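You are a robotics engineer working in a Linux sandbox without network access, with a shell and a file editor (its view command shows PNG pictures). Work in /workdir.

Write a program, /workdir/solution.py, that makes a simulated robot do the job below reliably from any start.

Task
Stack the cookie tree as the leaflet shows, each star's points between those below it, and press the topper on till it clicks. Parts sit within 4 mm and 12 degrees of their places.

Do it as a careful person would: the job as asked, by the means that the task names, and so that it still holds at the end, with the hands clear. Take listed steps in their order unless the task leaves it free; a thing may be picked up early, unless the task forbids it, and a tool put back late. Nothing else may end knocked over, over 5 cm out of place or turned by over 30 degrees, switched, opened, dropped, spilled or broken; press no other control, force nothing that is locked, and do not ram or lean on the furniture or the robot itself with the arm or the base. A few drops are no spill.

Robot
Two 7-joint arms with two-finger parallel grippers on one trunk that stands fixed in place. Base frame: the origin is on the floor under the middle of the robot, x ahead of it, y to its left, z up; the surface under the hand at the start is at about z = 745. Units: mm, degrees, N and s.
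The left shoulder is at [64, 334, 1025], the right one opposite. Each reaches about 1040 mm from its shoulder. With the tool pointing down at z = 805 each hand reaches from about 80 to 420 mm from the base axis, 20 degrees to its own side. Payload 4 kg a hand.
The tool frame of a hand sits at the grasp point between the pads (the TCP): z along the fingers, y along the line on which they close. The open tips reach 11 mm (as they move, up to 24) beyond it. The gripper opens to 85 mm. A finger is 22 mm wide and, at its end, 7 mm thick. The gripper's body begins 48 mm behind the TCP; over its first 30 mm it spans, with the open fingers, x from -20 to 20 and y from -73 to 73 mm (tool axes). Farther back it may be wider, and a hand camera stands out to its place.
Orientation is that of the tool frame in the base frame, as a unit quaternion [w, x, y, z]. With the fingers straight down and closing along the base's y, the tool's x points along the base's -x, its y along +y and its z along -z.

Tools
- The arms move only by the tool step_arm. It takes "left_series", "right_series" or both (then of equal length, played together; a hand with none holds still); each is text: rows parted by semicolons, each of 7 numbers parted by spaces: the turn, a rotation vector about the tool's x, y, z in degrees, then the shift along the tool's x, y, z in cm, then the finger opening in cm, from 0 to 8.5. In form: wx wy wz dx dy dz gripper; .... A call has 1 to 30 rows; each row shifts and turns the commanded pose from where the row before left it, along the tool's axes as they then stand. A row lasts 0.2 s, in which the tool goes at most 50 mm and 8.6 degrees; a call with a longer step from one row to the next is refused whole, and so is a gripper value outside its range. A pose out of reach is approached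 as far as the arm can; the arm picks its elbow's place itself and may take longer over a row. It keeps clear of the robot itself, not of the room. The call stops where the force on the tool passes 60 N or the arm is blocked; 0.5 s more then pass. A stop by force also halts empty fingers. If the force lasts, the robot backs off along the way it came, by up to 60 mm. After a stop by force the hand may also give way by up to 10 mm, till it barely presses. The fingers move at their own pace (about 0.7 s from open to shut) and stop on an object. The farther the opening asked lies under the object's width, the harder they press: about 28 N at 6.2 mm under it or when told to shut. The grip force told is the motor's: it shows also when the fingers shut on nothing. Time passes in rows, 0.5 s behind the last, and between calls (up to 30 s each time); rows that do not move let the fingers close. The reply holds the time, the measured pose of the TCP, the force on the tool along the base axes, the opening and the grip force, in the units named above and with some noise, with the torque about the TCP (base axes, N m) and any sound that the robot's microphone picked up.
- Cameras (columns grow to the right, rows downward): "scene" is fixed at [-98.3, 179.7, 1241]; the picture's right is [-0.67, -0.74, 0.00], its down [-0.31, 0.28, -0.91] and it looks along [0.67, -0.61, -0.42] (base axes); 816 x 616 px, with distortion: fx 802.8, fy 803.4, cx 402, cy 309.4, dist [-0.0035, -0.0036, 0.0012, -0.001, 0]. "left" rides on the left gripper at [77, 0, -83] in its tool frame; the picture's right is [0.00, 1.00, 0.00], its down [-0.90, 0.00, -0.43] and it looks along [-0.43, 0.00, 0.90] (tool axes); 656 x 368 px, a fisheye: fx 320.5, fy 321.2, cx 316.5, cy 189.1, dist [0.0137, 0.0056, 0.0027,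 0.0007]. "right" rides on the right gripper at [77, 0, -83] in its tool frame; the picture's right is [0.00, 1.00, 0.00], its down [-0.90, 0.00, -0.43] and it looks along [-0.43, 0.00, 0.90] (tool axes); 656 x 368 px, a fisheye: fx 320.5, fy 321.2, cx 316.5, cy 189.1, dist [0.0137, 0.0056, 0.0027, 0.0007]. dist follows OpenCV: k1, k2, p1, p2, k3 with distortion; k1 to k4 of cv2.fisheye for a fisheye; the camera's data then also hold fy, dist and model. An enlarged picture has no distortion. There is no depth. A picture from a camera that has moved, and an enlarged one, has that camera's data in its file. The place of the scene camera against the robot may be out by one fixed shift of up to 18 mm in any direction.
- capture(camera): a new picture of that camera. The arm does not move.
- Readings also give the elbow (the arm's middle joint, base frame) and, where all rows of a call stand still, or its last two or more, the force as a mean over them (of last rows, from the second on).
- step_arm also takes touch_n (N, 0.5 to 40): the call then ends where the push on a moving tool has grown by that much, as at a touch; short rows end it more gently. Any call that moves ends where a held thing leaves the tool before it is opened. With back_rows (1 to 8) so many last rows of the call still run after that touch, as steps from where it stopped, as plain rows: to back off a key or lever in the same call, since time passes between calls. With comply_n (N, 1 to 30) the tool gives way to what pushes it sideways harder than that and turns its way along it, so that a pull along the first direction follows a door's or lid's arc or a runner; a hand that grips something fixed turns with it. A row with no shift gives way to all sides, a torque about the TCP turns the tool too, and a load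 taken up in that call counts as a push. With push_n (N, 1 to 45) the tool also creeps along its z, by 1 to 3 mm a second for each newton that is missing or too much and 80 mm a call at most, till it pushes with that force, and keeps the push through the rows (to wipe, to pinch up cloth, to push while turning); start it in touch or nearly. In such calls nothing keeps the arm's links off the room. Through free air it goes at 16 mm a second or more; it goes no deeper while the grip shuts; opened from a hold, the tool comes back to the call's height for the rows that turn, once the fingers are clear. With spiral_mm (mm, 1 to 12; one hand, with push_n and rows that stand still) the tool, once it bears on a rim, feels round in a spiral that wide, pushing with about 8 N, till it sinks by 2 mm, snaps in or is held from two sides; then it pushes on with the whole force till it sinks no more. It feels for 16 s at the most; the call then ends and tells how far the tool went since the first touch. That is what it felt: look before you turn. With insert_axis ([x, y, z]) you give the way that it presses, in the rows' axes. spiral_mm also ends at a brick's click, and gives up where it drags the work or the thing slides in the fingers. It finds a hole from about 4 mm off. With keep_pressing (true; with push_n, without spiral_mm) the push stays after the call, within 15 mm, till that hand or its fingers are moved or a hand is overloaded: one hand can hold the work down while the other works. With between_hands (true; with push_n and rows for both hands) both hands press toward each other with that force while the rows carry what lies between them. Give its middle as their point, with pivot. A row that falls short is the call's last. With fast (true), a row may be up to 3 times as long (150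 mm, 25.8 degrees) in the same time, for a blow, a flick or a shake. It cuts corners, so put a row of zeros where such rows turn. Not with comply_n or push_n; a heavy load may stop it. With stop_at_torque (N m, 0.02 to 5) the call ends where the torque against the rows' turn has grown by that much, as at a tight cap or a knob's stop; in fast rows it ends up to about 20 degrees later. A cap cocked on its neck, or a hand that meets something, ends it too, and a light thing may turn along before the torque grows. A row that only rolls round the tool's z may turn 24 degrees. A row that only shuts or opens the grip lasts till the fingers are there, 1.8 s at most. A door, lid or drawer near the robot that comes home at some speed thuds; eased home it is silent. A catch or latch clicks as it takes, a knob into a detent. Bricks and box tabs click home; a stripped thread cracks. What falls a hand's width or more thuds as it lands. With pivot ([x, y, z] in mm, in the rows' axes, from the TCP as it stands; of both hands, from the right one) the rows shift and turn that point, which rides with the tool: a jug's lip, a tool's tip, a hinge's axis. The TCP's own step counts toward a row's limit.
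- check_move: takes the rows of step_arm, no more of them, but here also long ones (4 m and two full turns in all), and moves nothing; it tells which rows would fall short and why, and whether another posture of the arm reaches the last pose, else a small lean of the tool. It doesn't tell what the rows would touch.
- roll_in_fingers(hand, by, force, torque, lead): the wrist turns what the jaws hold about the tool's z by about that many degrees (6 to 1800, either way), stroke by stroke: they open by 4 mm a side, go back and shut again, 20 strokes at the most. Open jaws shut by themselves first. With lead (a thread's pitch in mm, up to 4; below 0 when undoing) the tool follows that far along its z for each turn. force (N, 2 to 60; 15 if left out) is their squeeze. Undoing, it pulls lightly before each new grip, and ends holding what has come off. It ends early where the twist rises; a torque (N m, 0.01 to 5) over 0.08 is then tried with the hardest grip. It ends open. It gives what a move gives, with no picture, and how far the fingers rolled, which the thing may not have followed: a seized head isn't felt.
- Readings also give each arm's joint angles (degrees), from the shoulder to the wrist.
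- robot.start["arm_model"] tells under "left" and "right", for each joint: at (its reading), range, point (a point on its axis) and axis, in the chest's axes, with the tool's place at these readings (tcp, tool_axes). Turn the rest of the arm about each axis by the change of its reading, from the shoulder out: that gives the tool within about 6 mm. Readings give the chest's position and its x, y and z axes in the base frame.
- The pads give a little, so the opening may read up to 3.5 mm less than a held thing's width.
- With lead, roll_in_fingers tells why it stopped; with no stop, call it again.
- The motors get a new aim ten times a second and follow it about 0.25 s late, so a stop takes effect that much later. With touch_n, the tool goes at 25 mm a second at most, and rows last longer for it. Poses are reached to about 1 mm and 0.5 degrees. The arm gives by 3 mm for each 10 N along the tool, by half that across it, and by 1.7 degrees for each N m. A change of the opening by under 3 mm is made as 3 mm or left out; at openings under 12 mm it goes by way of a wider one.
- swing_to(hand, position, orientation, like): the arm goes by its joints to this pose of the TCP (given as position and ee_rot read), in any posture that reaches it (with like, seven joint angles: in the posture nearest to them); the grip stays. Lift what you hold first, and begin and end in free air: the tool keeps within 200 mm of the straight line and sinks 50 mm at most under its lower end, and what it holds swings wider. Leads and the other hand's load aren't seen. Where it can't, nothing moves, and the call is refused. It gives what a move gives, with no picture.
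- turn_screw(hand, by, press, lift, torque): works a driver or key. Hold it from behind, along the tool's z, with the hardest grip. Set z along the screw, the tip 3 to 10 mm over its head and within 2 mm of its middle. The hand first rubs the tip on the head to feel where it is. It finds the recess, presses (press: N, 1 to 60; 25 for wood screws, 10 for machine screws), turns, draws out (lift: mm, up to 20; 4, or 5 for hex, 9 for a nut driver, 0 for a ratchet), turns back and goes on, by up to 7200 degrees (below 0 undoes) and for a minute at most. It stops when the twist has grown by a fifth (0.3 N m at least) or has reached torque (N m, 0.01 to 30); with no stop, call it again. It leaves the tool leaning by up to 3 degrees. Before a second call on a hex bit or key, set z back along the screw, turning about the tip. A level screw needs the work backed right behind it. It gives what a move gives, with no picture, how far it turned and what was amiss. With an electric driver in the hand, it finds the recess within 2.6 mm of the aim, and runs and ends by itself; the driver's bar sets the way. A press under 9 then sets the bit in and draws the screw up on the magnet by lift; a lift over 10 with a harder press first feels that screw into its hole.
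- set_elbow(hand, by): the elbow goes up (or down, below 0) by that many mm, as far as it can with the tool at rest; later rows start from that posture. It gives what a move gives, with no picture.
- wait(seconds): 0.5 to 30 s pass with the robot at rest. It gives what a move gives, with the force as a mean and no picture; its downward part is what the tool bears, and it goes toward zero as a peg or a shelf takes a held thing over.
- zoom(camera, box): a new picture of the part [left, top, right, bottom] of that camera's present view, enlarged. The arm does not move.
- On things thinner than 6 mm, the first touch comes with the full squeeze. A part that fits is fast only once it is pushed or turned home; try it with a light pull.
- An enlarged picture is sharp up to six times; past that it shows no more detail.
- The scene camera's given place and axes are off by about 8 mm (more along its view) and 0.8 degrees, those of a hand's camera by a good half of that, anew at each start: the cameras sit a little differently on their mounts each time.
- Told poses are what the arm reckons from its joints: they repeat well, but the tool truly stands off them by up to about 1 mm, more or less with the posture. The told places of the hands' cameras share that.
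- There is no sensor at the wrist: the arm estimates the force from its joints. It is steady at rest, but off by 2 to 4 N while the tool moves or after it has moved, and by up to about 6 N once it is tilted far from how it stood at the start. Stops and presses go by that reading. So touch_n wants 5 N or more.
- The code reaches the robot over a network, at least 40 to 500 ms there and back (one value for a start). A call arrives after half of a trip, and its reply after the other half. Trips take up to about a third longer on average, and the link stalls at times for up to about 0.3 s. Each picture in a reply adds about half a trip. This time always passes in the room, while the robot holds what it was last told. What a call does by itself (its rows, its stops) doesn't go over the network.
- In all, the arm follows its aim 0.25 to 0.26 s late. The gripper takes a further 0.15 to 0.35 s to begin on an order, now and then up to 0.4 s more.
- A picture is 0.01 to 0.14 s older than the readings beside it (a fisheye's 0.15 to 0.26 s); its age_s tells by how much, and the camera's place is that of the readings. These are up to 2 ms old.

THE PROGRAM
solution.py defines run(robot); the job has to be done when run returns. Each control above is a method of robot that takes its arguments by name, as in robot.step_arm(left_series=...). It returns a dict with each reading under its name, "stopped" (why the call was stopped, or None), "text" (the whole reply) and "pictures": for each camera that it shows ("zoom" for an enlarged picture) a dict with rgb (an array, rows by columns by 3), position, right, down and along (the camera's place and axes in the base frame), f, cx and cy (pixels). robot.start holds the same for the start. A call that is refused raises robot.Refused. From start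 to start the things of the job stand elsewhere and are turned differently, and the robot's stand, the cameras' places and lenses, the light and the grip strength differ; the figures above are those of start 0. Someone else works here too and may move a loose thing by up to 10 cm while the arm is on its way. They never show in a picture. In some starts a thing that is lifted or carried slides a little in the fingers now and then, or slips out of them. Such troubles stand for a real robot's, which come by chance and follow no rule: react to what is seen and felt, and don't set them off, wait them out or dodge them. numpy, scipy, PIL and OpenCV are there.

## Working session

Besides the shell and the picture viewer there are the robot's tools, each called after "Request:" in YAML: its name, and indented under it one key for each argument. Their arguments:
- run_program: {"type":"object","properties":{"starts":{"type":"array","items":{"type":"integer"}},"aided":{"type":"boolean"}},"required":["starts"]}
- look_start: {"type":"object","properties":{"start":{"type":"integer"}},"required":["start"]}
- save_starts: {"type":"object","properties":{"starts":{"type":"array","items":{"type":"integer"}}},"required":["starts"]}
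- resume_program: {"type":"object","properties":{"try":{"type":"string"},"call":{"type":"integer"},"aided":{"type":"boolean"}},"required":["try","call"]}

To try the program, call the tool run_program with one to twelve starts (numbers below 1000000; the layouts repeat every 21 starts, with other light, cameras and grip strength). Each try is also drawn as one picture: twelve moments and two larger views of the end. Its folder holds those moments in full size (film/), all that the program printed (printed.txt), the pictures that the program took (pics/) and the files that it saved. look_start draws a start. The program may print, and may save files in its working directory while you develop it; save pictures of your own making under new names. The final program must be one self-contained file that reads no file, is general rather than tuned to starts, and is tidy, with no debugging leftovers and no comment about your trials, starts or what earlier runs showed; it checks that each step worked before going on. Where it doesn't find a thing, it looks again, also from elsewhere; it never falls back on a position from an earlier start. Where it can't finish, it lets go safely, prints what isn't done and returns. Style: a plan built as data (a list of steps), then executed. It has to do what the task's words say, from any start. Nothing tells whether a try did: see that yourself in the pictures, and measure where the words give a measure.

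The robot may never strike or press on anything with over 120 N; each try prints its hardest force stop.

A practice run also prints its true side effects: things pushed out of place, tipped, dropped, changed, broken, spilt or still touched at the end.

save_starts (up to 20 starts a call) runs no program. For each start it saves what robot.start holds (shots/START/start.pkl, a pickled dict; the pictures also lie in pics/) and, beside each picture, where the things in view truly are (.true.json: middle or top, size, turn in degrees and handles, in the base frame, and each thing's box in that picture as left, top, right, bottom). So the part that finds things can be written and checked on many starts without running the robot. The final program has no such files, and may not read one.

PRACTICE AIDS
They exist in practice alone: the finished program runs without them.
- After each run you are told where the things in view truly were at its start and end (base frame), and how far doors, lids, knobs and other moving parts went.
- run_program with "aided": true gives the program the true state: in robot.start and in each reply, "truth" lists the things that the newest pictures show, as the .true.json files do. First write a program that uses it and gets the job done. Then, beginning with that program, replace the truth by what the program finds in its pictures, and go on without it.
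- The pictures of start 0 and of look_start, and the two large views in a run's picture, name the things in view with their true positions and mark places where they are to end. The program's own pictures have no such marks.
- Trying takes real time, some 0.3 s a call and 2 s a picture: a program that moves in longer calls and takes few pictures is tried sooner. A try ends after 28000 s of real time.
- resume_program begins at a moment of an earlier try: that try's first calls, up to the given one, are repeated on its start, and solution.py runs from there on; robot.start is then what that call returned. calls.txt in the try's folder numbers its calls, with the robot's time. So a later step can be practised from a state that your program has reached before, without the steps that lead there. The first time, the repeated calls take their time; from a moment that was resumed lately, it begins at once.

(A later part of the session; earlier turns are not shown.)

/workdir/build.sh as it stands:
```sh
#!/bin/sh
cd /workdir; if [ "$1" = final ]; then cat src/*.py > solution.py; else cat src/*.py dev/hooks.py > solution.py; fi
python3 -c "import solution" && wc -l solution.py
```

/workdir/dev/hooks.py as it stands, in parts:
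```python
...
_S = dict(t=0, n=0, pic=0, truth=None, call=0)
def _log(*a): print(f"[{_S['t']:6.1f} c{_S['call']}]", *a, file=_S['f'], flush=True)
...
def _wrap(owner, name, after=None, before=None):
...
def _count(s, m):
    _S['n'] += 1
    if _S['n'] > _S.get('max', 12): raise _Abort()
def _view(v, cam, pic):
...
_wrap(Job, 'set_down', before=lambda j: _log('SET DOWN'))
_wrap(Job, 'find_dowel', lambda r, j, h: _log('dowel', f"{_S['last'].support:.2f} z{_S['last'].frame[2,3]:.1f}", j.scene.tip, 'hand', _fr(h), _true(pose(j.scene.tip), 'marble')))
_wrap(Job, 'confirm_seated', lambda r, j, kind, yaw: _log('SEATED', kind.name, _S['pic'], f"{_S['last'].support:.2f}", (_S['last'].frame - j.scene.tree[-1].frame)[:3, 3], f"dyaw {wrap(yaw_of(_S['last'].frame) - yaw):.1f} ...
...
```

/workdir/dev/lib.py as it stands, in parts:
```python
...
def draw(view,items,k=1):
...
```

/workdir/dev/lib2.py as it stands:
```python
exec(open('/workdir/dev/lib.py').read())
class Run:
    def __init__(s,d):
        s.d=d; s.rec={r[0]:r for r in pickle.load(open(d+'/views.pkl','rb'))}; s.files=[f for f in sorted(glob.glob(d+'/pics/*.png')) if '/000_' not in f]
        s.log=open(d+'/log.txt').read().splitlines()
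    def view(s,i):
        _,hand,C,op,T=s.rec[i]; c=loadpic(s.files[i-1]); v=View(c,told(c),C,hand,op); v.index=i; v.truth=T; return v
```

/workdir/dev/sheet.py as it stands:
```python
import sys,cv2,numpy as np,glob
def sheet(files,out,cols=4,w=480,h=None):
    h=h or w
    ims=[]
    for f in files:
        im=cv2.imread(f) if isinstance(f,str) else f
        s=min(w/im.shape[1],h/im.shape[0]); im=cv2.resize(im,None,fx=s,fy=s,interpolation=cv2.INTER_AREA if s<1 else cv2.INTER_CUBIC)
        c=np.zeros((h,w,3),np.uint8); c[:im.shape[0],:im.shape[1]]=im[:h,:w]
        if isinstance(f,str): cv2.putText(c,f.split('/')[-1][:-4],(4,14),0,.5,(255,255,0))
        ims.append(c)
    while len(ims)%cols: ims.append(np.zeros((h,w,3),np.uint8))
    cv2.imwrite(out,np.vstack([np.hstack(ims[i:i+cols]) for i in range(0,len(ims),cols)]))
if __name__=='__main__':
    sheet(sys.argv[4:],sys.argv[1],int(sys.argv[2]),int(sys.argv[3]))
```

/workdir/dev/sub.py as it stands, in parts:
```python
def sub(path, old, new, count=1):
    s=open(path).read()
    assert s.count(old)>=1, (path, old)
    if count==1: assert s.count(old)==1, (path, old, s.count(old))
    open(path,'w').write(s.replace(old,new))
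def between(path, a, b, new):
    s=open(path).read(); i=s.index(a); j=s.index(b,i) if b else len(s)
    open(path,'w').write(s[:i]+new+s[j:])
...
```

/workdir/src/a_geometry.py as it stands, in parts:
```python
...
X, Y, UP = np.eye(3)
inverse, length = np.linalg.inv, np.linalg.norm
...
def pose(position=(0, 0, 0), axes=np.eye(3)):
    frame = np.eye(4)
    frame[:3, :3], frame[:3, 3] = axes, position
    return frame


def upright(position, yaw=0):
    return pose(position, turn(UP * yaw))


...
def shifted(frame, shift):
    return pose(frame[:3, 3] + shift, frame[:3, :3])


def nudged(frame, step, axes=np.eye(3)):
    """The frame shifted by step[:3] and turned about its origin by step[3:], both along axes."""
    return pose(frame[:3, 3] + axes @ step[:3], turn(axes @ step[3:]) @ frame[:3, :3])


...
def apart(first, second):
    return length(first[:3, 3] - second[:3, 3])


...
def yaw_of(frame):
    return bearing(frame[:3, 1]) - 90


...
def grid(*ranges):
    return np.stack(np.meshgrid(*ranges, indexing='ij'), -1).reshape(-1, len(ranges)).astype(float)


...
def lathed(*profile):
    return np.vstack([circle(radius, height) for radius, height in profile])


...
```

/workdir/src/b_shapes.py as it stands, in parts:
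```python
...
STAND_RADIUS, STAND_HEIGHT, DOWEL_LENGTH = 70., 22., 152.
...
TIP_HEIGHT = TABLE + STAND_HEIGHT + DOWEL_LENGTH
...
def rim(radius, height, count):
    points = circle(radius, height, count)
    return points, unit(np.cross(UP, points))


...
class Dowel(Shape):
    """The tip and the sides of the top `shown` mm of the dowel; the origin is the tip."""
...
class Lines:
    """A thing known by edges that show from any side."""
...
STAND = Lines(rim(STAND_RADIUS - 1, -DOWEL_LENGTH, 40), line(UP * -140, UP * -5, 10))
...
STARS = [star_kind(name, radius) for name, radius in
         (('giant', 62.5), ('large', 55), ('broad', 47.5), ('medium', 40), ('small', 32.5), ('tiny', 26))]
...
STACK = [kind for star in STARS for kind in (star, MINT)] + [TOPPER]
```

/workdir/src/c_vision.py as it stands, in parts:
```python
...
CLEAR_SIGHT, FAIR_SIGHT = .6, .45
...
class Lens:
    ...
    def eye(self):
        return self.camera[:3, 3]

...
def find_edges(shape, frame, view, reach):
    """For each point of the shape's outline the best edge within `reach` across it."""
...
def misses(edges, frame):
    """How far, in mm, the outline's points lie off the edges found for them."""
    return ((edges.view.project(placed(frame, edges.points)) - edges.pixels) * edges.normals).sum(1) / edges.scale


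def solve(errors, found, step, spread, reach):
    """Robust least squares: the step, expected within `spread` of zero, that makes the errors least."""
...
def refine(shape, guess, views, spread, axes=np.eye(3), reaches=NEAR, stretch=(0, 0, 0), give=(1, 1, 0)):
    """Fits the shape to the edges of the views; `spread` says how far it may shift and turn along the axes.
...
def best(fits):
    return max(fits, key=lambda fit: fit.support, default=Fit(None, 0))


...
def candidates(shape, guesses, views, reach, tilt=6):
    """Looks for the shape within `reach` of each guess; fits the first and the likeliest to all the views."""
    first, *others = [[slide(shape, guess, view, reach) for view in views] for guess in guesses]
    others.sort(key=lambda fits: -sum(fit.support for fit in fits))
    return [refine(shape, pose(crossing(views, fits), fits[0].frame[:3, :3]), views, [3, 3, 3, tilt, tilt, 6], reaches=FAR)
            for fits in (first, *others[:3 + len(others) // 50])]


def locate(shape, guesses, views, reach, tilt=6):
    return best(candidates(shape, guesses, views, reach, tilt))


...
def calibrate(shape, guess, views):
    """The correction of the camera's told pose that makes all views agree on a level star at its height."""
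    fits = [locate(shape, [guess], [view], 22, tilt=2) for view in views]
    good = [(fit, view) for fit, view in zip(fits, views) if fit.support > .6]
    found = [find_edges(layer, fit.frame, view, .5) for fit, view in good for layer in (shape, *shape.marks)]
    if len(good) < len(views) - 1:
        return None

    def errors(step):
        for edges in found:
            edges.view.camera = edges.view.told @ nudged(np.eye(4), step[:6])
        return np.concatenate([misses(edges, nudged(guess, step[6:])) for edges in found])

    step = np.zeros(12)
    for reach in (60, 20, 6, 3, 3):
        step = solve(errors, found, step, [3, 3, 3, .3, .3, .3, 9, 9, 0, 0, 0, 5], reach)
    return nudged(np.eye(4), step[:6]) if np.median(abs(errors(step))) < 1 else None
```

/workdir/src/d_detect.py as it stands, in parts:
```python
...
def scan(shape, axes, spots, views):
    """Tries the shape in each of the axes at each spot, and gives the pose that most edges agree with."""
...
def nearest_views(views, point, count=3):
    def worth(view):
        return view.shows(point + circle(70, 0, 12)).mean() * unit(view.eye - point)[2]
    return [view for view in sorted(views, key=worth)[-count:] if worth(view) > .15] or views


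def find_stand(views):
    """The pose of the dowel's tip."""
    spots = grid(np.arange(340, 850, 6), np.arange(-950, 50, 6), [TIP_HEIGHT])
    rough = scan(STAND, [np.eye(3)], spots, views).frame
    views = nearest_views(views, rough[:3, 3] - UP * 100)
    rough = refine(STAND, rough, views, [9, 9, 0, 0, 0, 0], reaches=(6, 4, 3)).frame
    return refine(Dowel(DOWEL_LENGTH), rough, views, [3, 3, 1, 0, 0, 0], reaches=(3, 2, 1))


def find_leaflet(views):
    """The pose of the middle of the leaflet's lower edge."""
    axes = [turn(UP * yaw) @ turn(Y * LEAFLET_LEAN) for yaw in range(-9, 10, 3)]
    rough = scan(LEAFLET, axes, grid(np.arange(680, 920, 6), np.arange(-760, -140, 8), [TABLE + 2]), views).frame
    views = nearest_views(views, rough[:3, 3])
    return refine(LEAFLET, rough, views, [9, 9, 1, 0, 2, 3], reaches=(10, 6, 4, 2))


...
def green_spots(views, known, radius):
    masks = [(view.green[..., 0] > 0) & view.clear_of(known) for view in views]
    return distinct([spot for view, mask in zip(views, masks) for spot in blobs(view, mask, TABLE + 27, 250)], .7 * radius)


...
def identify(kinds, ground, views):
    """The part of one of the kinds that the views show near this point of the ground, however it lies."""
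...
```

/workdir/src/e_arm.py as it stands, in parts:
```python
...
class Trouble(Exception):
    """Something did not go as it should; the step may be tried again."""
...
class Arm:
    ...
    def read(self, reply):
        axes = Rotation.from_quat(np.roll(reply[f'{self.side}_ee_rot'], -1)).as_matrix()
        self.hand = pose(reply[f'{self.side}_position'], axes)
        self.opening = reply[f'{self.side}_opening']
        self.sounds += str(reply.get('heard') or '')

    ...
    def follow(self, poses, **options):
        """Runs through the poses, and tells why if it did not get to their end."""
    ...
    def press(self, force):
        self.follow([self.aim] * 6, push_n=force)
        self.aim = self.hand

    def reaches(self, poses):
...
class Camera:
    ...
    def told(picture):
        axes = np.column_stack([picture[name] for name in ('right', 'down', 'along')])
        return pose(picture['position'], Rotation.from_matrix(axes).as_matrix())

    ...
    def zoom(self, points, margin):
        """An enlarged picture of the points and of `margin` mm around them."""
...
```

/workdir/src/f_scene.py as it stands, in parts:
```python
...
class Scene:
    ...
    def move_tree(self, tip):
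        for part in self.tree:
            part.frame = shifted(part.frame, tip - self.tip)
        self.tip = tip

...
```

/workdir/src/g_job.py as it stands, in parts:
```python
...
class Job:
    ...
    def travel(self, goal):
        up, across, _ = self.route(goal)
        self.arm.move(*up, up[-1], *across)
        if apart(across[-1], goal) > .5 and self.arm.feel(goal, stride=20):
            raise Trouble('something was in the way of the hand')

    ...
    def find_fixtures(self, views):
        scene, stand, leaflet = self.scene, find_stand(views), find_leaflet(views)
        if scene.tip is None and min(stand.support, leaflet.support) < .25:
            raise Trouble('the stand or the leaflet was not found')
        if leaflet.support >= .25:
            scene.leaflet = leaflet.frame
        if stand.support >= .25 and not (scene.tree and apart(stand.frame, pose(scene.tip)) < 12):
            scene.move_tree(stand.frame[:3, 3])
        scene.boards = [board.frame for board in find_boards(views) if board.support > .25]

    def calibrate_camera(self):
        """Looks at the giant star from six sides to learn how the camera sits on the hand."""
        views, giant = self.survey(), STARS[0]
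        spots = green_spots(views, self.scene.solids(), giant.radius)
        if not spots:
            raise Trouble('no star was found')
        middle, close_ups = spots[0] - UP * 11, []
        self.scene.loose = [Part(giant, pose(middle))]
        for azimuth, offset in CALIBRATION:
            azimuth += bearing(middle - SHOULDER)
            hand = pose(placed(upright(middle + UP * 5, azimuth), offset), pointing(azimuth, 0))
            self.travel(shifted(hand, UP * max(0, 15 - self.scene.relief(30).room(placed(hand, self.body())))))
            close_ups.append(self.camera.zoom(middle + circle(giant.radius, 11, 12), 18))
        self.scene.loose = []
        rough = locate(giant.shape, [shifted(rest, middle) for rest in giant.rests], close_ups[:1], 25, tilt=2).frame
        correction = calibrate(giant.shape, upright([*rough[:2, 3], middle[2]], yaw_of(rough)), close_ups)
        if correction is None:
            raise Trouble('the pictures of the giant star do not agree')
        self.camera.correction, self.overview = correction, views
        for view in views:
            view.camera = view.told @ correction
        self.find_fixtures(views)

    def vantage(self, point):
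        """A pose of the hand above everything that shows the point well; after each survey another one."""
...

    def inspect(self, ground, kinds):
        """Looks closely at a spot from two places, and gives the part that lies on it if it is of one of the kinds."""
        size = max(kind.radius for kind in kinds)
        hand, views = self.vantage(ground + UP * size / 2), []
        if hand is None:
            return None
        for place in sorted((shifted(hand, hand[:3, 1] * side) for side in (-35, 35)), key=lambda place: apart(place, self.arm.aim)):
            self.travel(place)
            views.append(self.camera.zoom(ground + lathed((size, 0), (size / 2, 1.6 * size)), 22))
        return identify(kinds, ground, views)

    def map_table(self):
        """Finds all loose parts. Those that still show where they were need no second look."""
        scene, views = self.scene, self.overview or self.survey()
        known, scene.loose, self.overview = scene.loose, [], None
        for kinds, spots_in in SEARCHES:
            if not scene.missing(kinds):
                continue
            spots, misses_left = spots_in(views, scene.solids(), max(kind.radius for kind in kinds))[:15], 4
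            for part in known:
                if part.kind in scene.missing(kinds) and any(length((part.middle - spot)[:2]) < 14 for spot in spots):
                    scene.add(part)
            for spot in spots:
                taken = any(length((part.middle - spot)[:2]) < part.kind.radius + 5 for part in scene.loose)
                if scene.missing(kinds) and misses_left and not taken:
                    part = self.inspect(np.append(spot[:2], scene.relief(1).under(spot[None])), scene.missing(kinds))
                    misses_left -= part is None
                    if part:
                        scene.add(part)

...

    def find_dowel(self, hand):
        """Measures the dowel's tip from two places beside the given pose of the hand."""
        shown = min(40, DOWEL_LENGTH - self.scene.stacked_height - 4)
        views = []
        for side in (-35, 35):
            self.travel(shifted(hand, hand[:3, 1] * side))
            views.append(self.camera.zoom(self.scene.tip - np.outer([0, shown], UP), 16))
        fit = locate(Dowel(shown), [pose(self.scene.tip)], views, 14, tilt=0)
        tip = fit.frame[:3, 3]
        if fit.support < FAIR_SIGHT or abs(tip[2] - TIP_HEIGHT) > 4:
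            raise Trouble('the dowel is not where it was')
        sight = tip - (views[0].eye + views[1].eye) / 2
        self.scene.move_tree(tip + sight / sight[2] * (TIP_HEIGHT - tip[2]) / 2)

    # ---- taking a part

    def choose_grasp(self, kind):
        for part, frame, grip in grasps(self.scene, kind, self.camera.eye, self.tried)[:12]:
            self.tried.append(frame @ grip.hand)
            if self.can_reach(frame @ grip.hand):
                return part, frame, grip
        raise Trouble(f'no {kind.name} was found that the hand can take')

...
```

```bash
cd /workdir; cat dev/lib.py; cat dev/sub.py; grep -n "stand " runs/022_start77/log.txt | cut -c1-120; grep -n "stand " runs/021_start0/log.txt | cut -c1-120; python3 - <<'E'
import pickle,glob
from PIL import Image
fs=[f for f in sorted(glob.glob('/workdir/runs/022_start77/pics/*.png')) if '/000_' not in f]
print([i+1 for i,f in enumerate(fs) if 'zoom' not in f])
E
```

```text
import sys,json,pickle,glob,os,time
sys.path.insert(0,'/workdir/dev')
for _f in sorted(glob.glob('/workdir/src/*.py')): exec(compile(open(_f).read(),_f,'exec'))
from sheet import sheet
np.set_printoptions(precision=2,suppress=True,linewidth=200)
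_a=np.arcsin(.43)
MOUNT0=pose([77,0,-84.1],np.array([[0,1,0],[-np.cos(_a),0,-np.sin(_a)],[-np.sin(_a),0,np.cos(_a)]]).T)
def loadpic(f):
    c=json.load(open(f[:-4]+'.json')); c['rgb']=cv2.imread(f)[...,::-1].copy(); return c
def told(c):
    u,_,v=np.linalg.svd(np.column_stack([c['right'],c['down'],c['along']])); return pose(c['position'],u@v)
def load(f,mount=MOUNT0,opening=85,correction=None):
    c=loadpic(f); hand=told(c)@inverse(MOUNT0)
    v=View(c,told(c),inverse(MOUNT0)@mount if correction is None else correction,hand,opening); v.file=f; return v
def records(run):
    rec=pickle.load(open(run+'/rec.pkl','rb')); fs=[f for f in sorted(glob.glob(run+'/pics/*.png')) if '/000_' not in f]
    return [(t,r,f) for (t,r),f in zip(rec,fs)]
def draw(view,items,k=1):
    im=cv2.resize(view.colour[...,::-1].astype(np.uint8),None,fx=k,fy=k,interpolation=cv2.INTER_CUBIC)
    for it in items:
        shape,frame=it[:2]; col=it[2] if len(it)>2 else (255,255,0)
        if frame is None: continue
        _,px,n=visible_outline(shape,frame,view)
        for p in px: cv2.circle(im,tuple(np.round(((p+.5)*k-.5)*16).astype(int)),14,col,-1,cv2.LINE_AA,4)
    return im
def sub(path, old, new, count=1):
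    s=open(path).read()
    assert s.count(old)>=1, (path, old)
    if count==1: assert s.count(old)==1, (path, old, s.count(old))
    open(path,'w').write(s.replace(old,new))
def between(path, a, b, new):
    s=open(path).read(); i=s.index(a); j=s.index(b,i) if b else len(s)
    open(path,'w').write(s[:i]+new+s[j:])
A,B,C,D,E,F,G=[f'/workdir/src/{n}.py' for n in 'a_geometry b_shapes c_vision d_detect e_arm f_scene g_job'.split()]
H='/workdir/dev/hooks.py'
10:[  20.9 c13] stand 0.46 [ 654.5 -475.1  919.1] y0.0 l0.0
30:[  54.5 c28] stand 0.63 [ 649.  -472.9  919. ] y0.0 l0.0
496:[ 704.0 c457] stand 0.21 [ 649.4 -475.9  919. ] y0.0 l0.0
571:[ 841.2 c533] stand 0.25 [ 646.2 -475.4  919.2] y0.0 l0.0
614:[ 920.6 c579] stand 0.29 [ 647.7 -473.   919.1] y0.0 l0.0
658:[1004.3 c626] stand 0.25 [ 648.5 -478.2  919.1] y0.0 l0.0
702:[1095.2 c673] stand 0.26 [ 650.9 -475.   918.9] y0.0 l0.0
745:[1173.7 c719] stand 0.23 [ 646.2 -473.2  919. ] y0.0 l0.0
789:[1258.7 c766] stand 0.18 [ 827.3 -622.7  919. ] y0.0 l0.0
11:[ 401.4 c14] stand 0.69 [ 618.5 -438.9  918.9] y0.0 l0.0
31:[ 434.6 c29] stand 0.60 [ 621.5 -437.1  919.2] y0.0 l0.0
146:[ 623.3 c124] stand 0.62 [ 621.7 -438.1  919.3] y0.0 l0.0
226:[ 801.4 c190] stand 0.68 [ 620.7 -437.2  919.3] y0.0 l0.0
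297:[ 959.0 c246] stand 0.67 [ 621.  -437.7  919. ] y0.0 l0.0
369:[1125.0 c303] stand 0.58 [ 621.8 -438.4  919.4] y0.0 l0.0
441:[1300.0 c360] stand 0.64 [ 621.2 -437.3  919.2] y0.0 l0.0
513:[1472.5 c417] stand 0.66 [ 621.1 -438.2  919.1] y0.0 l0.0
[1, 2, 3, 4, 5, 6, 175, 176, 177, 178, 179, 180, 202, 203, 204, 205, 206, 207, 218, 219, 220, 221, 222, 223, 234, 235, 236, 237, 238, 239, 250, 251, 252, 253, 254, 255, 266, 267, 268, 269, 270, 271, 282, 283, 284, 285, 286, 287]
```

```bash
cd /workdir; cat > dev/t40.py <<'E'
exec(open('/workdir/dev/lib2.py').read())
R=Run('runs/022_start77')
true=np.array([648.6,-472,919])
ims=[]
for first in (1,175,202,218,234,250,266,282):
    views=[R.view(i) for i in range(first,first+6)]
    if first==1:
        for v in views: v.camera=v.told@R.rec[175][2]
    t=time.time()
    RIM=Lines(rim(STAND_RADIUS-1,-DOWEL_LENGTH,60))
    spots=grid(np.arange(-130,131,4),np.arange(-130,131,4),[0])+true+[31,-22,0]
    out=[]
    for shape in (STAND,RIM):
        r=scan(shape,[np.eye(3)],spots,views)
        far=spots[length(spots-true,axis=1)>14]
        r2=scan(shape,[np.eye(3)],far,views)
        vs=nearest_views(views,r.frame[:3,3]-UP*100)
        f=refine(shape,r.frame,vs,[9,9,0,0,0,0],reaches=(6,4,3))
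        f2=refine(shape,r2.frame,vs,[9,9,0,0,0,0],reaches=(6,4,3))
        out.append(f'{r.support:.2f} {r.frame[:2,3]-true[:2]} second {r2.support:.2f} {r2.frame[:2,3]-true[:2]} ref {f.support:.2f} {f.frame[:2,3]-true[:2]} ({f2.support:.2f})')
    print(first,*out,sep='\n   ')
    if first in(202,282): ims+=[draw(v,[(RIM,pose(true))]) for v in vs]
cv2.imwrite('/tmp/a.png',np.vstack([np.hstack(ims[:3]),np.hstack(ims[3:6])]))
E
python3 dev/t40.py
```

```text
1
   0.38 [-3. -4.] second 0.25 [-15.  -4.] ref 0.50 [-1.69 -1.12] (0.24)
   0.37 [-3.  0.] second 0.27 [-15.  -4.] ref 0.48 [-1.56 -0.51] (0.22)
175
   0.23 [ 1. -4.] second 0.15 [-15.  -4.] ref 0.36 [ 0.98 -4.15] (0.25)
   0.28 [ 1. -4.] second 0.20 [-15.  -4.] ref 0.41 [ 0.4 -4.4] (0.26)
202
   0.22 [ 1. -4.] second 0.16 [ 1. 16.] ref 0.33 [ 1.46 -4.92] (0.24)
   0.27 [ 1. -4.] second 0.20 [ 1. 16.] ref 0.35 [ 1.49 -4.49] (0.23)
218
   0.22 [-3. -4.] second 0.16 [-15.  -8.] ref 0.38 [-2.48 -0.89] (0.26)
   0.28 [ 1. -4.] second 0.21 [-15.  -8.] ref 0.38 [ 1.07 -4.75] (0.24)
234
   0.21 [ 1. -4.] second 0.16 [-15.  -8.] ref 0.37 [ 1.22 -5.49] (0.23)
   0.26 [ 1. -4.] second 0.20 [-15.  -4.] ref 0.40 [ 1.04 -4.58] (0.27)
250
   0.24 [ 1. -4.] second 0.16 [-23.   4.] ref 0.34 [ 1.43 -4.7 ] (0.33)
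   0.29 [ 1. -4.] second 0.20 [-15.   0.] ref 0.37 [ 1.26 -4.16] (0.24)
266
   0.20 [-3. -4.] second 0.15 [-19.  -4.] ref 0.39 [-3.05 -0.57] (0.27)
   0.25 [ 1. -4.] second 0.20 [-15.   0.] ref 0.38 [ 0.95 -4.94] (0.25)
282
   0.20 [ 1. -4.] second 0.16 [-15.   4.] ref 0.38 [ 1.82 -4.54] (0.25)
   0.25 [ 1. -4.] second 0.20 [-19.   0.] ref 0.37 [ 2.13 -3.92] (0.26)
```

View /tmp/a.png

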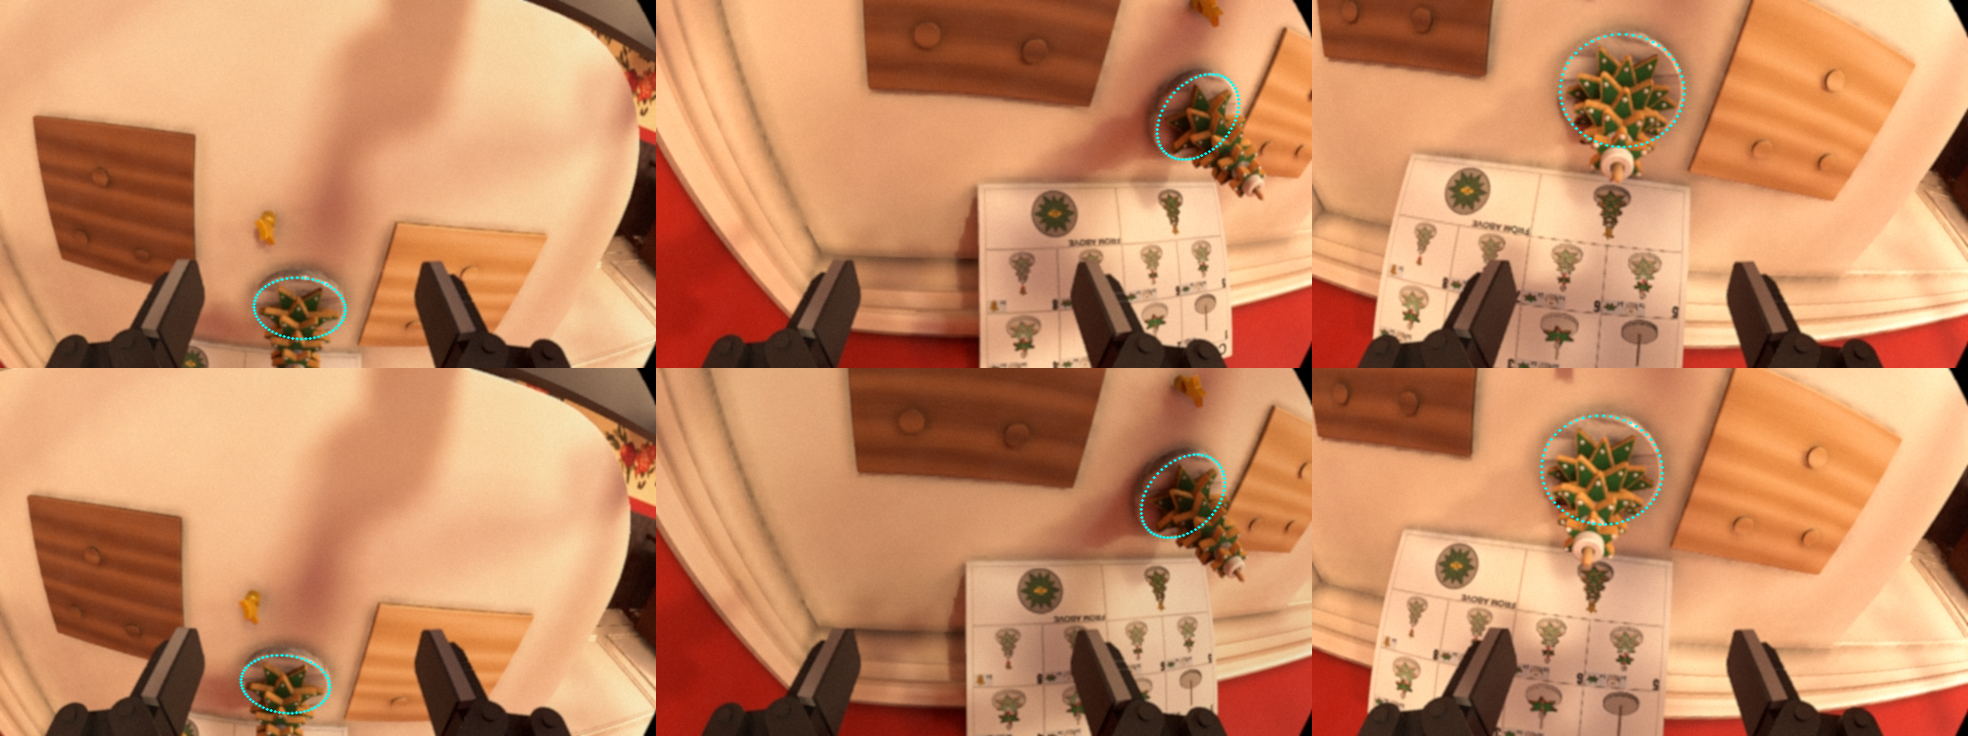

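```bash
cd /workdir; cat > dev/t41.py <<'E'
exec(open('/workdir/dev/lib2.py').read())
def calib(shape, guess, views, tilt, t2):
    for v in views: v.camera=v.told.copy()
    fits = [locate(shape, [guess], [view], 22, tilt=t2) for view in views]
    good = [(fit, view) for fit, view in zip(fits, views) if fit.support > .6]
    found = [find_edges(layer, fit.frame, view, .5) for fit, view in good for layer in (shape, *shape.marks)]
    def errors(step):
        for edges in found:
            edges.view.camera = edges.view.told @ nudged(np.eye(4), step[:6])
        return np.concatenate([misses(edges, nudged(guess, step[6:])) for edges in found])
    step = np.zeros(12)
    for reach in (60, 20, 6, 3, 3):
        step = solve(errors, found, step, [3, 3, 3, .3, .3, .3, 9, 9, 0, tilt, tilt, 5], reach)
    return len(good),step,np.median(abs(errors(step)))
for d in ('022_start77','020_start6','019_start42','019_start59','018_start56','021_start0'):
    try: R=Run('runs/'+d)
    except Exception as e: print(d,e); continue
    if d=='021_start0': R.files=R.files[3:]
    views=[R.view(i) for i in range(7,13)]
    T=[t for t in views[0].truth or [] if 'giant' in t['name']]
    g=STARS[0]
    mid=green_spots([R.view(i) for i in range(1,7)],[],g.radius)[0]-UP*11
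    rough = locate(g.shape, [shifted(rest, mid) for rest in g.rests], views[:1], 25, tilt=2).frame
    guess=upright([*rough[:2, 3], mid[2]], yaw_of(rough))
    print(d)
    for tilt,t2 in ((0,2),(0,6),(6,6)):
        n,s,m=calib(g.shape,guess,views,tilt,t2); print('  ',n,s[:6],s[6:],round(m,3))
E
python3 dev/t41.py
```

```text
022_start77
   6 [ 2.72 -7.38  0.17 -0.37  0.09 -0.26] [-5.56 -2.4   0.    0.    0.    0.21] 0.126
   6 [ 2.72 -7.38  0.17 -0.37  0.09 -0.26] [-5.56 -2.4   0.    0.    0.    0.21] 0.127
   6 [ 2.76 -7.34  0.17 -0.36  0.08 -0.26] [-5.56 -2.42  0.   -0.12 -0.03  0.21] 0.129
020_start6
   6 [ 1.5   2.79  7.05 -0.1  -0.22 -0.04] [ 2.78  5.07  0.    0.    0.   -0.07] 0.127
   6 [ 1.5   2.79  7.05 -0.1  -0.22 -0.04] [ 2.78  5.07  0.    0.    0.   -0.07] 0.127
   6 [ 1.53  2.91  7.05 -0.06 -0.23 -0.05] [ 2.77  5.04  0.   -0.26  0.06 -0.07] 0.117
019_start42 [Errno 2] No such file or directory: 'runs/019_start42/views.pkl'
019_start59 [Errno 2] No such file or directory: 'runs/019_start59/views.pkl'
018_start56
   6 [-1.22 -4.23  7.55  0.11 -0.2  -0.22] [ 1.05 -2.1   0.    0.    0.    0.08] 0.082
   6 [-1.22 -4.23  7.55  0.11 -0.2  -0.22] [ 1.05 -2.1   0.    0.    0.    0.08] 0.081
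   6 [-1.17 -4.18  7.55  0.13 -0.22 -0.22] [ 1.05 -2.12  0.   -0.15 -0.03  0.08] 0.08
021_start0
   6 [ 1.95  3.92 -4.31 -0.01 -0.14 -0.22] [0.48 2.26 0.   0.   0.   0.17] 0.135
   6 [ 1.95  3.92 -4.31 -0.01 -0.14 -0.22] [0.48 2.26 0.   0.   0.   0.17] 0.135
   6 [ 2.07  3.86 -4.29 -0.03 -0.17 -0.23] [ 0.53  2.25  0.   -0.05 -0.29  0.14] 0.132
```

```bash
cd /workdir; for d in runs/01[5-9]* runs/02*; do echo $d $(grep -o "dowel [0-9.]* z[0-9.]*" $d/log.txt | sed 's/dowel //' | tr '\n' ' '); done
```

```text
runs/015_start0
runs/016_start42 0.83 z920.2 0.83 z919.1 0.83 z920.0 0.81 z920.7 0.78 z920.2 0.83 z920.2 0.81 z919.1 0.81 z919.4 0.79 z919.9 0.81 z919.4
runs/016_start51 0.84 z919.4 0.83 z919.5 0.76 z919.0
runs/017_start51
runs/018_start56 0.97 z919.5
runs/018_start59 0.93 z919.0 0.96 z919.2 0.96 z919.1 0.95 z919.0 0.93 z920.1 0.96 z919.4 0.97 z919.1 0.95 z918.7 0.96 z918.8 0.96 z919.6
runs/019_start42
runs/019_start59
runs/020_start0
runs/020_start6
runs/021_start0
runs/022_start77 0.94 z919.8 0.94 z918.9 0.91 z919.4 0.94 z919.0 0.93 z918.8 0.94 z919.5 0.92 z917.9 0.95 z919.4 0.92 z919.3 0.90 z920.5 0.89 z919.1 0.93 z919.3 0.80 z918.5grep: runs/017_start51/log.txt: No such file or directory
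```

```bash
cd /workdir; cp -r src src_v18; grep -h "calibration" runs/020_start0/log.txt runs/021_start0/log.txt; python3 - <<'E'
exec(open('/workdir/dev/sub.py').read())
sub(C,'''makes all views agree on a level star at its height."""
    fits = [locate(shape, [guess], [view], 22, tilt=2) for view in views]''','''makes all views agree on a star at its height."""
    fits = [locate(shape, [guess], [view], 22) for view in views]''')
sub(C,"9, 9, 0, 0, 0, 5], reach)","9, 9, 0, 6, 6, 5], reach)")
between(D,"def find_stand(views):","def find_leaflet",'''def find_stand(views, tree_tip=None):
    """The pose of the dowel's tip. A stand with parts on it is sought near where it was, and by its rim alone."""
    spots = grid(np.arange(340, 850, 6), np.arange(-950, 50, 6), [TIP_HEIGHT])
    if tree_tip is not None:
        spots = spots[length(spots - tree_tip, axis=1) < 130]
    rough = scan(STAND, [np.eye(3)], spots, views).frame
    views = nearest_views(views, rough[:3, 3] - UP * 100)
    fit = refine(STAND, rough, views, [9, 9, 0, 0, 0, 0], reaches=(6, 4, 3))
    if tree_tip is None:
        fit = refine(Dowel(DOWEL_LENGTH), fit.frame, views, [3, 3, 1, 0, 0, 0], reaches=(3, 2, 1))
    return fit


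''')
sub(E,'''        self.follow([self.aim] * 6, push_n=force)
        self.aim = self.hand
''','''        """Pushes along the fingers with the force, and eases off again."""
        for push in (force, 5):
            self.follow([self.aim] * 6, push_n=push)
        self.aim = self.hand
''')
sub(G,'''        scene, stand, leaflet = self.scene, find_stand(views), find_leaflet(views)
''','''        scene = self.scene
        stand, leaflet = find_stand(views, scene.tip if scene.tree else None), find_leaflet(views)
''')
sub(G,'''        """Looks at the giant star from six sides to learn how the camera sits on the hand."""
''','''        """Looks at the giant star from six sides to learn how the camera sits on the hand.

        That takes the star to lie on its riser. If it does not, the dowel's height shows by how much.
        """
''')
sub(G,"close_ups[:1], 25, tilt=2).frame","close_ups[:1], 25).frame")
sub(G,'''        self.camera.correction, self.overview = correction, views
        for view in views:
''','''        self.correct_camera(correction, views)
        error = self.sight_dowel(self.vantage(self.scene.tip))[0][2] - TIP_HEIGHT
        if abs(error) > 2.5:
            self.correct_camera(shifted(correction, self.camera.told_mount[2, :3] * error), views)

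    def correct_camera(self, correction, views):
        self.camera.correction, self.overview = correction, views
        for view in views:
''')
between(G,"    def inspect(self","    def map_table",'''    def pair_of_views(self, hand, points, margin):
        """Enlarged pictures of the points from both sides of this pose of the hand."""
        if hand is None:
            raise Trouble('the camera cannot get there')
        views = []
        for place in sorted((shifted(hand, hand[:3, 1] * side) for side in (-35, 35)), key=lambda place: apart(place, self.arm.aim)):
            self.travel(place)
            views.append(self.camera.zoom(points, margin))
        return views

    def inspect(self, ground, kinds):
        """Looks closely at a spot, and gives the part that lies on it if it is of one of the kinds."""
        size = max(kind.radius for kind in kinds)
        hand = self.vantage(ground + UP * size / 2)
        if hand is None:
            return None
        return identify(kinds, ground, self.pair_of_views(hand, ground + lathed((size, 0), (size / 2, 1.6 * size)), 22))

''')
between(G,"    def find_dowel(self","    # ---- taking a part",'''    def sight_dowel(self, hand):
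        """The dowel's tip as seen from beside this pose of the hand, and the line of sight to it."""
        tip, shown = self.scene.tip, min(40, DOWEL_LENGTH - self.scene.stacked_height - 4)
        views = self.pair_of_views(hand, tip - np.outer([0, shown], UP), 16)
        fit = best(locate(Dowel(shown), [pose(tip)], views, reach, tilt=0) for reach in (2.5, 6, 15))
        if fit.support < FAIR_SIGHT:
            raise Trouble('the dowel is not where it was')
        return fit.frame[:3, 3], fit.frame[:3, 3] - (views[0].eye + views[1].eye) / 2

    def find_dowel(self, hand):
        tip, sight = self.sight_dowel(hand)
        if abs(tip[2] - TIP_HEIGHT) > 4:
            raise Trouble('the tip of the dowel was not found')
        self.scene.move_tree(tip + sight / sight[2] * (TIP_HEIGHT - tip[2]) / 2)

''')
sub(H,'''_wrap(Job, 'find_dowel', lambda r, j, h: _log('dowel', f"{_S['last'].support:.2f} z{_S['last'].frame[2,3]:.1f}", j.scene.tip,''','''_wrap(Job, 'sight_dowel', lambda r, j, h: _log('dowel', r[0], 'was', j.scene.tip,''')
E
cat > dev/t42.py <<'E'
exec(open('/workdir/dev/lib2.py').read())
import re
for d in ('022_start77','018_start59','016_start42'):
    R=Run('runs/'+d); n=0
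    for l in R.log:
        m=re.search(r'locate Dowel \[(\d+), (\d+)\]',l)
        if not m: continue
        views=[R.view(int(m[1])),R.view(int(m[2]))]
        T=[t for t in views[0].truth or [] if 'marble' in t['name']]
        if T: tip=np.array([*T[0]['centre'][:2],919.])
        h=sum(k.height for k in STACK[:min(n,12)]); n+=1
        shown=min(40,DOWEL_LENGTH-h-4)
        t=time.time()
        out=[]
        for off in ([0,0,0],[3,-3,0],[-8,5,0]):
            fs=[locate(Dowel(shown),[pose(tip+off)],views,r,tilt=0) for r in (2.5,6,15)]
            out.append(f'{[round(float(f.support),2) for f in fs]} {best(fs).frame[:3,3]-tip}')
        if n>8: print(d,m[1],round(shown),*out,round((time.time()-t)/3,2))
E
python3 dev/t42.py
```

```text
[  55.1 c28] calibration (array([0.9, 2.1, 1.1]), array([0.2, 0.2, 0. ]))
[ 434.6 c29] calibration (array([ 2. ,  3.9, -4.3]), array([-0. , -0.1, -0.2]))
022_start77 140 40 [0.92, 0.92, 0.92] [-0.35  0.1   0.32] [0.92, 0.92, 0.92] [-0.24  0.21  0.16] [0.44, 0.48, 0.92] [-0.21  0.24  0.12] 0.16
022_start77 151 40 [0.9, 0.9, 0.9] [-0.85  0.29  1.26] [0.4, 0.9, 0.9] [-0.92  0.28  1.34] [0.49, 0.44, 0.9] [-1.01  0.26  1.45] 0.16
022_start77 162 34 [0.89, 0.89, 0.89] [-0.33 -0.1   0.06] [0.89, 0.89, 0.89] [-0.34 -0.1   0.07] [0.43, 0.46, 0.89] [-0.49 -0.14  0.22] 0.16
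022_start77 187 23 [0.93, 0.93, 0.93] [-0.35  0.5   0.36] [0.47, 0.93, 0.93] [-0.3   0.54  0.31] [0.5, 0.48, 0.93] [-0.36  0.48  0.38] 0.18
022_start77 198 11 [0.82, 0.47, 0.47] [-0.29 -0.04 -0.58] [0.52, 0.82, 0.46] [ 0.02  0.01 -1.26] [0.45, 0.44, 0.5] [ -1.2   15.75 -39.8 ] 0.14
022_start77 214 11 [0.82, 0.47, 0.47] [-0.34 -0.   -0.29] [0.51, 0.82, 0.47] [-0.29  0.   -0.41] [0.42, 0.5, 0.39] [-17.29  -3.    26.93] 0.14
022_start77 230 11 [0.81, 0.47, 0.5] [ 0.35  0.21 -1.6 ] [0.66, 0.69, 0.49] [-0.15  0.14 -3.13] [0.42, 0.42, 0.37] [-9.6  -0.95 11.28] 0.14
022_start77 246 11 [0.81, 0.81, 0.49] [-0.63  0.18  0.18] [0.63, 0.81, 0.48] [-0.58  0.19  0.07] [0.45, 0.41, 0.47] [ -1.65  15.28 -37.47] 0.13
022_start77 262 11 [0.8, 0.49, 0.49] [-0.23  0.46  0.21] [0.62, 0.48, 0.48] [-0.98 -1.77  6.17] [0.45, 0.46, 0.48] [ -1.07  16.25 -38.81] 0.14
022_start77 278 11 [0.68, 0.5, 0.5] [-0.28 -0.16 -1.55] [0.49, 0.51, 0.51] [-7.33 -8.88 15.2 ] [0.46, 0.46, 0.39] [-10.22  -1.87  13.66] 0.12
022_start77 294 11 [0.8, 0.8, 0.8] [-0.37  0.14 -0.54] [0.62, 0.8, 0.8] [-0.47  0.13 -0.32] [0.42, 0.43, 0.51] [ -1.73  15.8  -38.4 ] 0.11
018_start59 172 40 [0.96, 0.96, 0.96] [ 0.08 -0.21 -0.16] [0.96, 0.96, 0.96] [ 0.02 -0.28 -0.06] [0.45, 0.5, 0.96] [ 0.12 -0.18 -0.21] 0.14
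018_start59 184 40 [0.96, 0.96, 0.96] [-0.33 -0.24  0.56] [0.96, 0.96, 0.96] [-0.36 -0.38  0.68] [0.37, 0.41, 0.97] [-0.3  -0.09  0.42] 0.14
```

```bash
cd /workdir; python3 - <<'E'
s=open('dev/t42.py').read()
s=s.replace("fs=[locate(Dowel(shown),[pose(tip+off)],views,r,tilt=0) for r in (2.5,6,15)]","fs=candidates(Dowel(shown),[pose(tip+off+o) for o in sorted(grid(*[range(-16,17,4)]*2,[0]),key=length)],views,3,tilt=0)").replace("n>8","n>7")
open('dev/t43.py','w').write(s)
E
python3 dev/t43.py
```

```text
022_start77 129 40 [0.95, 0.95, 0.95, 0.95, 0.95] [-0.02  0.74  0.24] [0.48, 0.95, 0.95, 0.95, 0.95] [0.04 0.79 0.18] [0.5, 0.95, 0.95, 0.95, 0.95] [-0.01  0.75  0.24] 0.39
022_start77 140 40 [0.92, 0.92, 0.92, 0.92, 0.92] [-0.23  0.22  0.15] [0.92, 0.92, 0.92, 0.92, 0.92] [-0.21  0.24  0.13] [0.44, 0.92, 0.92, 0.92, 0.92] [-0.18  0.27  0.08] 0.36
022_start77 151 40 [0.9, 0.9, 0.9, 0.9, 0.9] [-0.89  0.28  1.3 ] [0.91, 0.9, 0.9, 0.9, 0.9] [-0.79  0.3   1.19] [0.49, 0.9, 0.9, 0.9, 0.9] [-0.86  0.29  1.27] 0.42
022_start77 162 34 [0.89, 0.89, 0.9, 0.89, 0.89] [-0.21 -0.07 -0.08] [0.89, 0.89, 0.89, 0.9, 0.9] [-0.16 -0.05 -0.13] [0.43, 0.89, 0.89, 0.89, 0.89] [-0.23 -0.07 -0.05] 0.43
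022_start77 187 23 [0.93, 0.93, 0.93, 0.93, 0.93] [-0.24  0.59  0.24] [0.46, 0.93, 0.93, 0.93, 0.93] [-0.29  0.55  0.3 ] [0.5, 0.93, 0.93, 0.93, 0.93] [-0.26  0.58  0.26] 0.38
022_start77 198 11 [0.82, 0.82, 0.82, 0.58, 0.65] [-0.37 -0.05 -0.41] [0.65, 0.82, 0.82, 0.65, 0.82] [-0.37 -0.05 -0.41] [0.46, 0.82, 0.7, 0.82, 0.44] [-0.34 -0.05 -0.47] 0.32
022_start77 214 11 [0.82, 0.82, 0.82, 0.67, 0.42] [-0.35 -0.01 -0.27] [0.51, 0.82, 0.82, 0.82, 0.82] [-0.36 -0.01 -0.26] [0.43, 0.7, 0.82, 0.82, 0.45] [-0.33 -0.   -0.32] 0.31
022_start77 230 11 [0.69, 0.69, 0.66, 0.46, 0.57] [-0.21  0.14 -2.99] [0.65, 0.69, 0.66, 0.69, 0.66] [-0.21  0.14 -2.96] [0.42, 0.69, 0.69, 0.81, 0.69] [-0.13  0.14 -0.55] 0.32
022_start77 246 11 [0.81, 0.81, 0.81, 0.81, 0.41] [-0.57  0.19  0.04] [0.63, 0.81, 0.81, 0.81, 0.81] [-0.52  0.2  -0.06] [0.45, 0.81, 0.81, 0.81, 0.81] [-0.55  0.19  0.01] 0.34
022_start77 262 11 [0.8, 0.8, 0.81, 0.8, 0.48] [-0.11  0.48 -0.04] [0.62, 0.8, 0.81, 0.8, 0.81] [-0.12  0.48 -0.01] [0.46, 0.8, 0.81, 0.81, 0.8] [-0.06  0.49 -0.15] 0.36
022_start77 278 11 [0.68, 0.51, 0.66, 0.67, 0.65] [-0.28 -0.16 -1.55] [0.61, 0.68, 0.65, 0.81, 0.68] [-0.01 -0.11  0.28] [0.43, 0.68, 0.67, 0.81, 0.67] [-0.27 -0.15  0.85] 0.35
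022_start77 294 11 [0.8, 0.8, 0.8, 0.81, 0.43] [-0.4   0.14 -0.47] [0.5, 0.8, 0.8, 0.8, 0.8] [-0.39  0.14 -0.5 ] [0.43, 0.8, 0.8, 0.8, 0.73] [-0.48  0.12 -0.3 ] 0.32
018_start59 160 40 [0.95, 0.95, 0.95, 0.95, 0.95] [ 0.3   0.58 -0.35] [0.95, 0.95, 0.95, 0.95, 0.95] [ 0.33  0.61 -0.39] [0.44, 0.95, 0.95, 0.95, 0.95] [ 0.35  0.64 -0.42] 0.39
018_start59 172 40 [0.96, 0.96, 0.96, 0.96, 0.96] [ 0.19 -0.1  -0.33] [0.96, 0.96, 0.96, 0.96, 0.96] [ 0.11 -0.19 -0.2 ] [0.45, 0.96, 0.96, 0.96, 0.96] [ 0.13 -0.16 -0.23] 0.39
018_start59 184 40 [0.96, 0.96, 0.96, 0.96, 0.7] [-0.33 -0.24  0.56] [0.96, 0.96, 0.96, 0.96, 0.96] [-0.31 -0.16  0.48] [0.37, 0.96, 0.96, 0.97, 0.96] [-0.31 -0.15  0.47] 0.41
```

```bash
cd /workdir; python3 - <<'E'
exec(open('/workdir/dev/sub.py').read())
sub(G,'''        fit = best(locate(Dowel(shown), [pose(tip)], views, reach, tilt=0) for reach in (2.5, 6, 15))
        if fit.support < FAIR_SIGHT:''','''        guesses = [pose(tip + offset) for offset in sorted(grid(*[range(-16, 17, 4)] * 2, [0]), key=length)]
        fit = locate(Dowel(shown), guesses, views, 3, tilt=0)
        if fit.support < CLEAR_SIGHT:''')
sub(H,"_S.get('max', 12): raise","_S.get('max', 6) or os.path.exists('/workdir/STOP'): raise")
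E
./build.sh; (while sleep 120; do echo $(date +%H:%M) $(for d in $(ls -dt runs/* | head -4); do echo $d:$(tail -1 $d/log.txt | cut -c1-14); done); done > /tmp/watch.txt 2>&1 &)
```

```text
1736 solution.py
```

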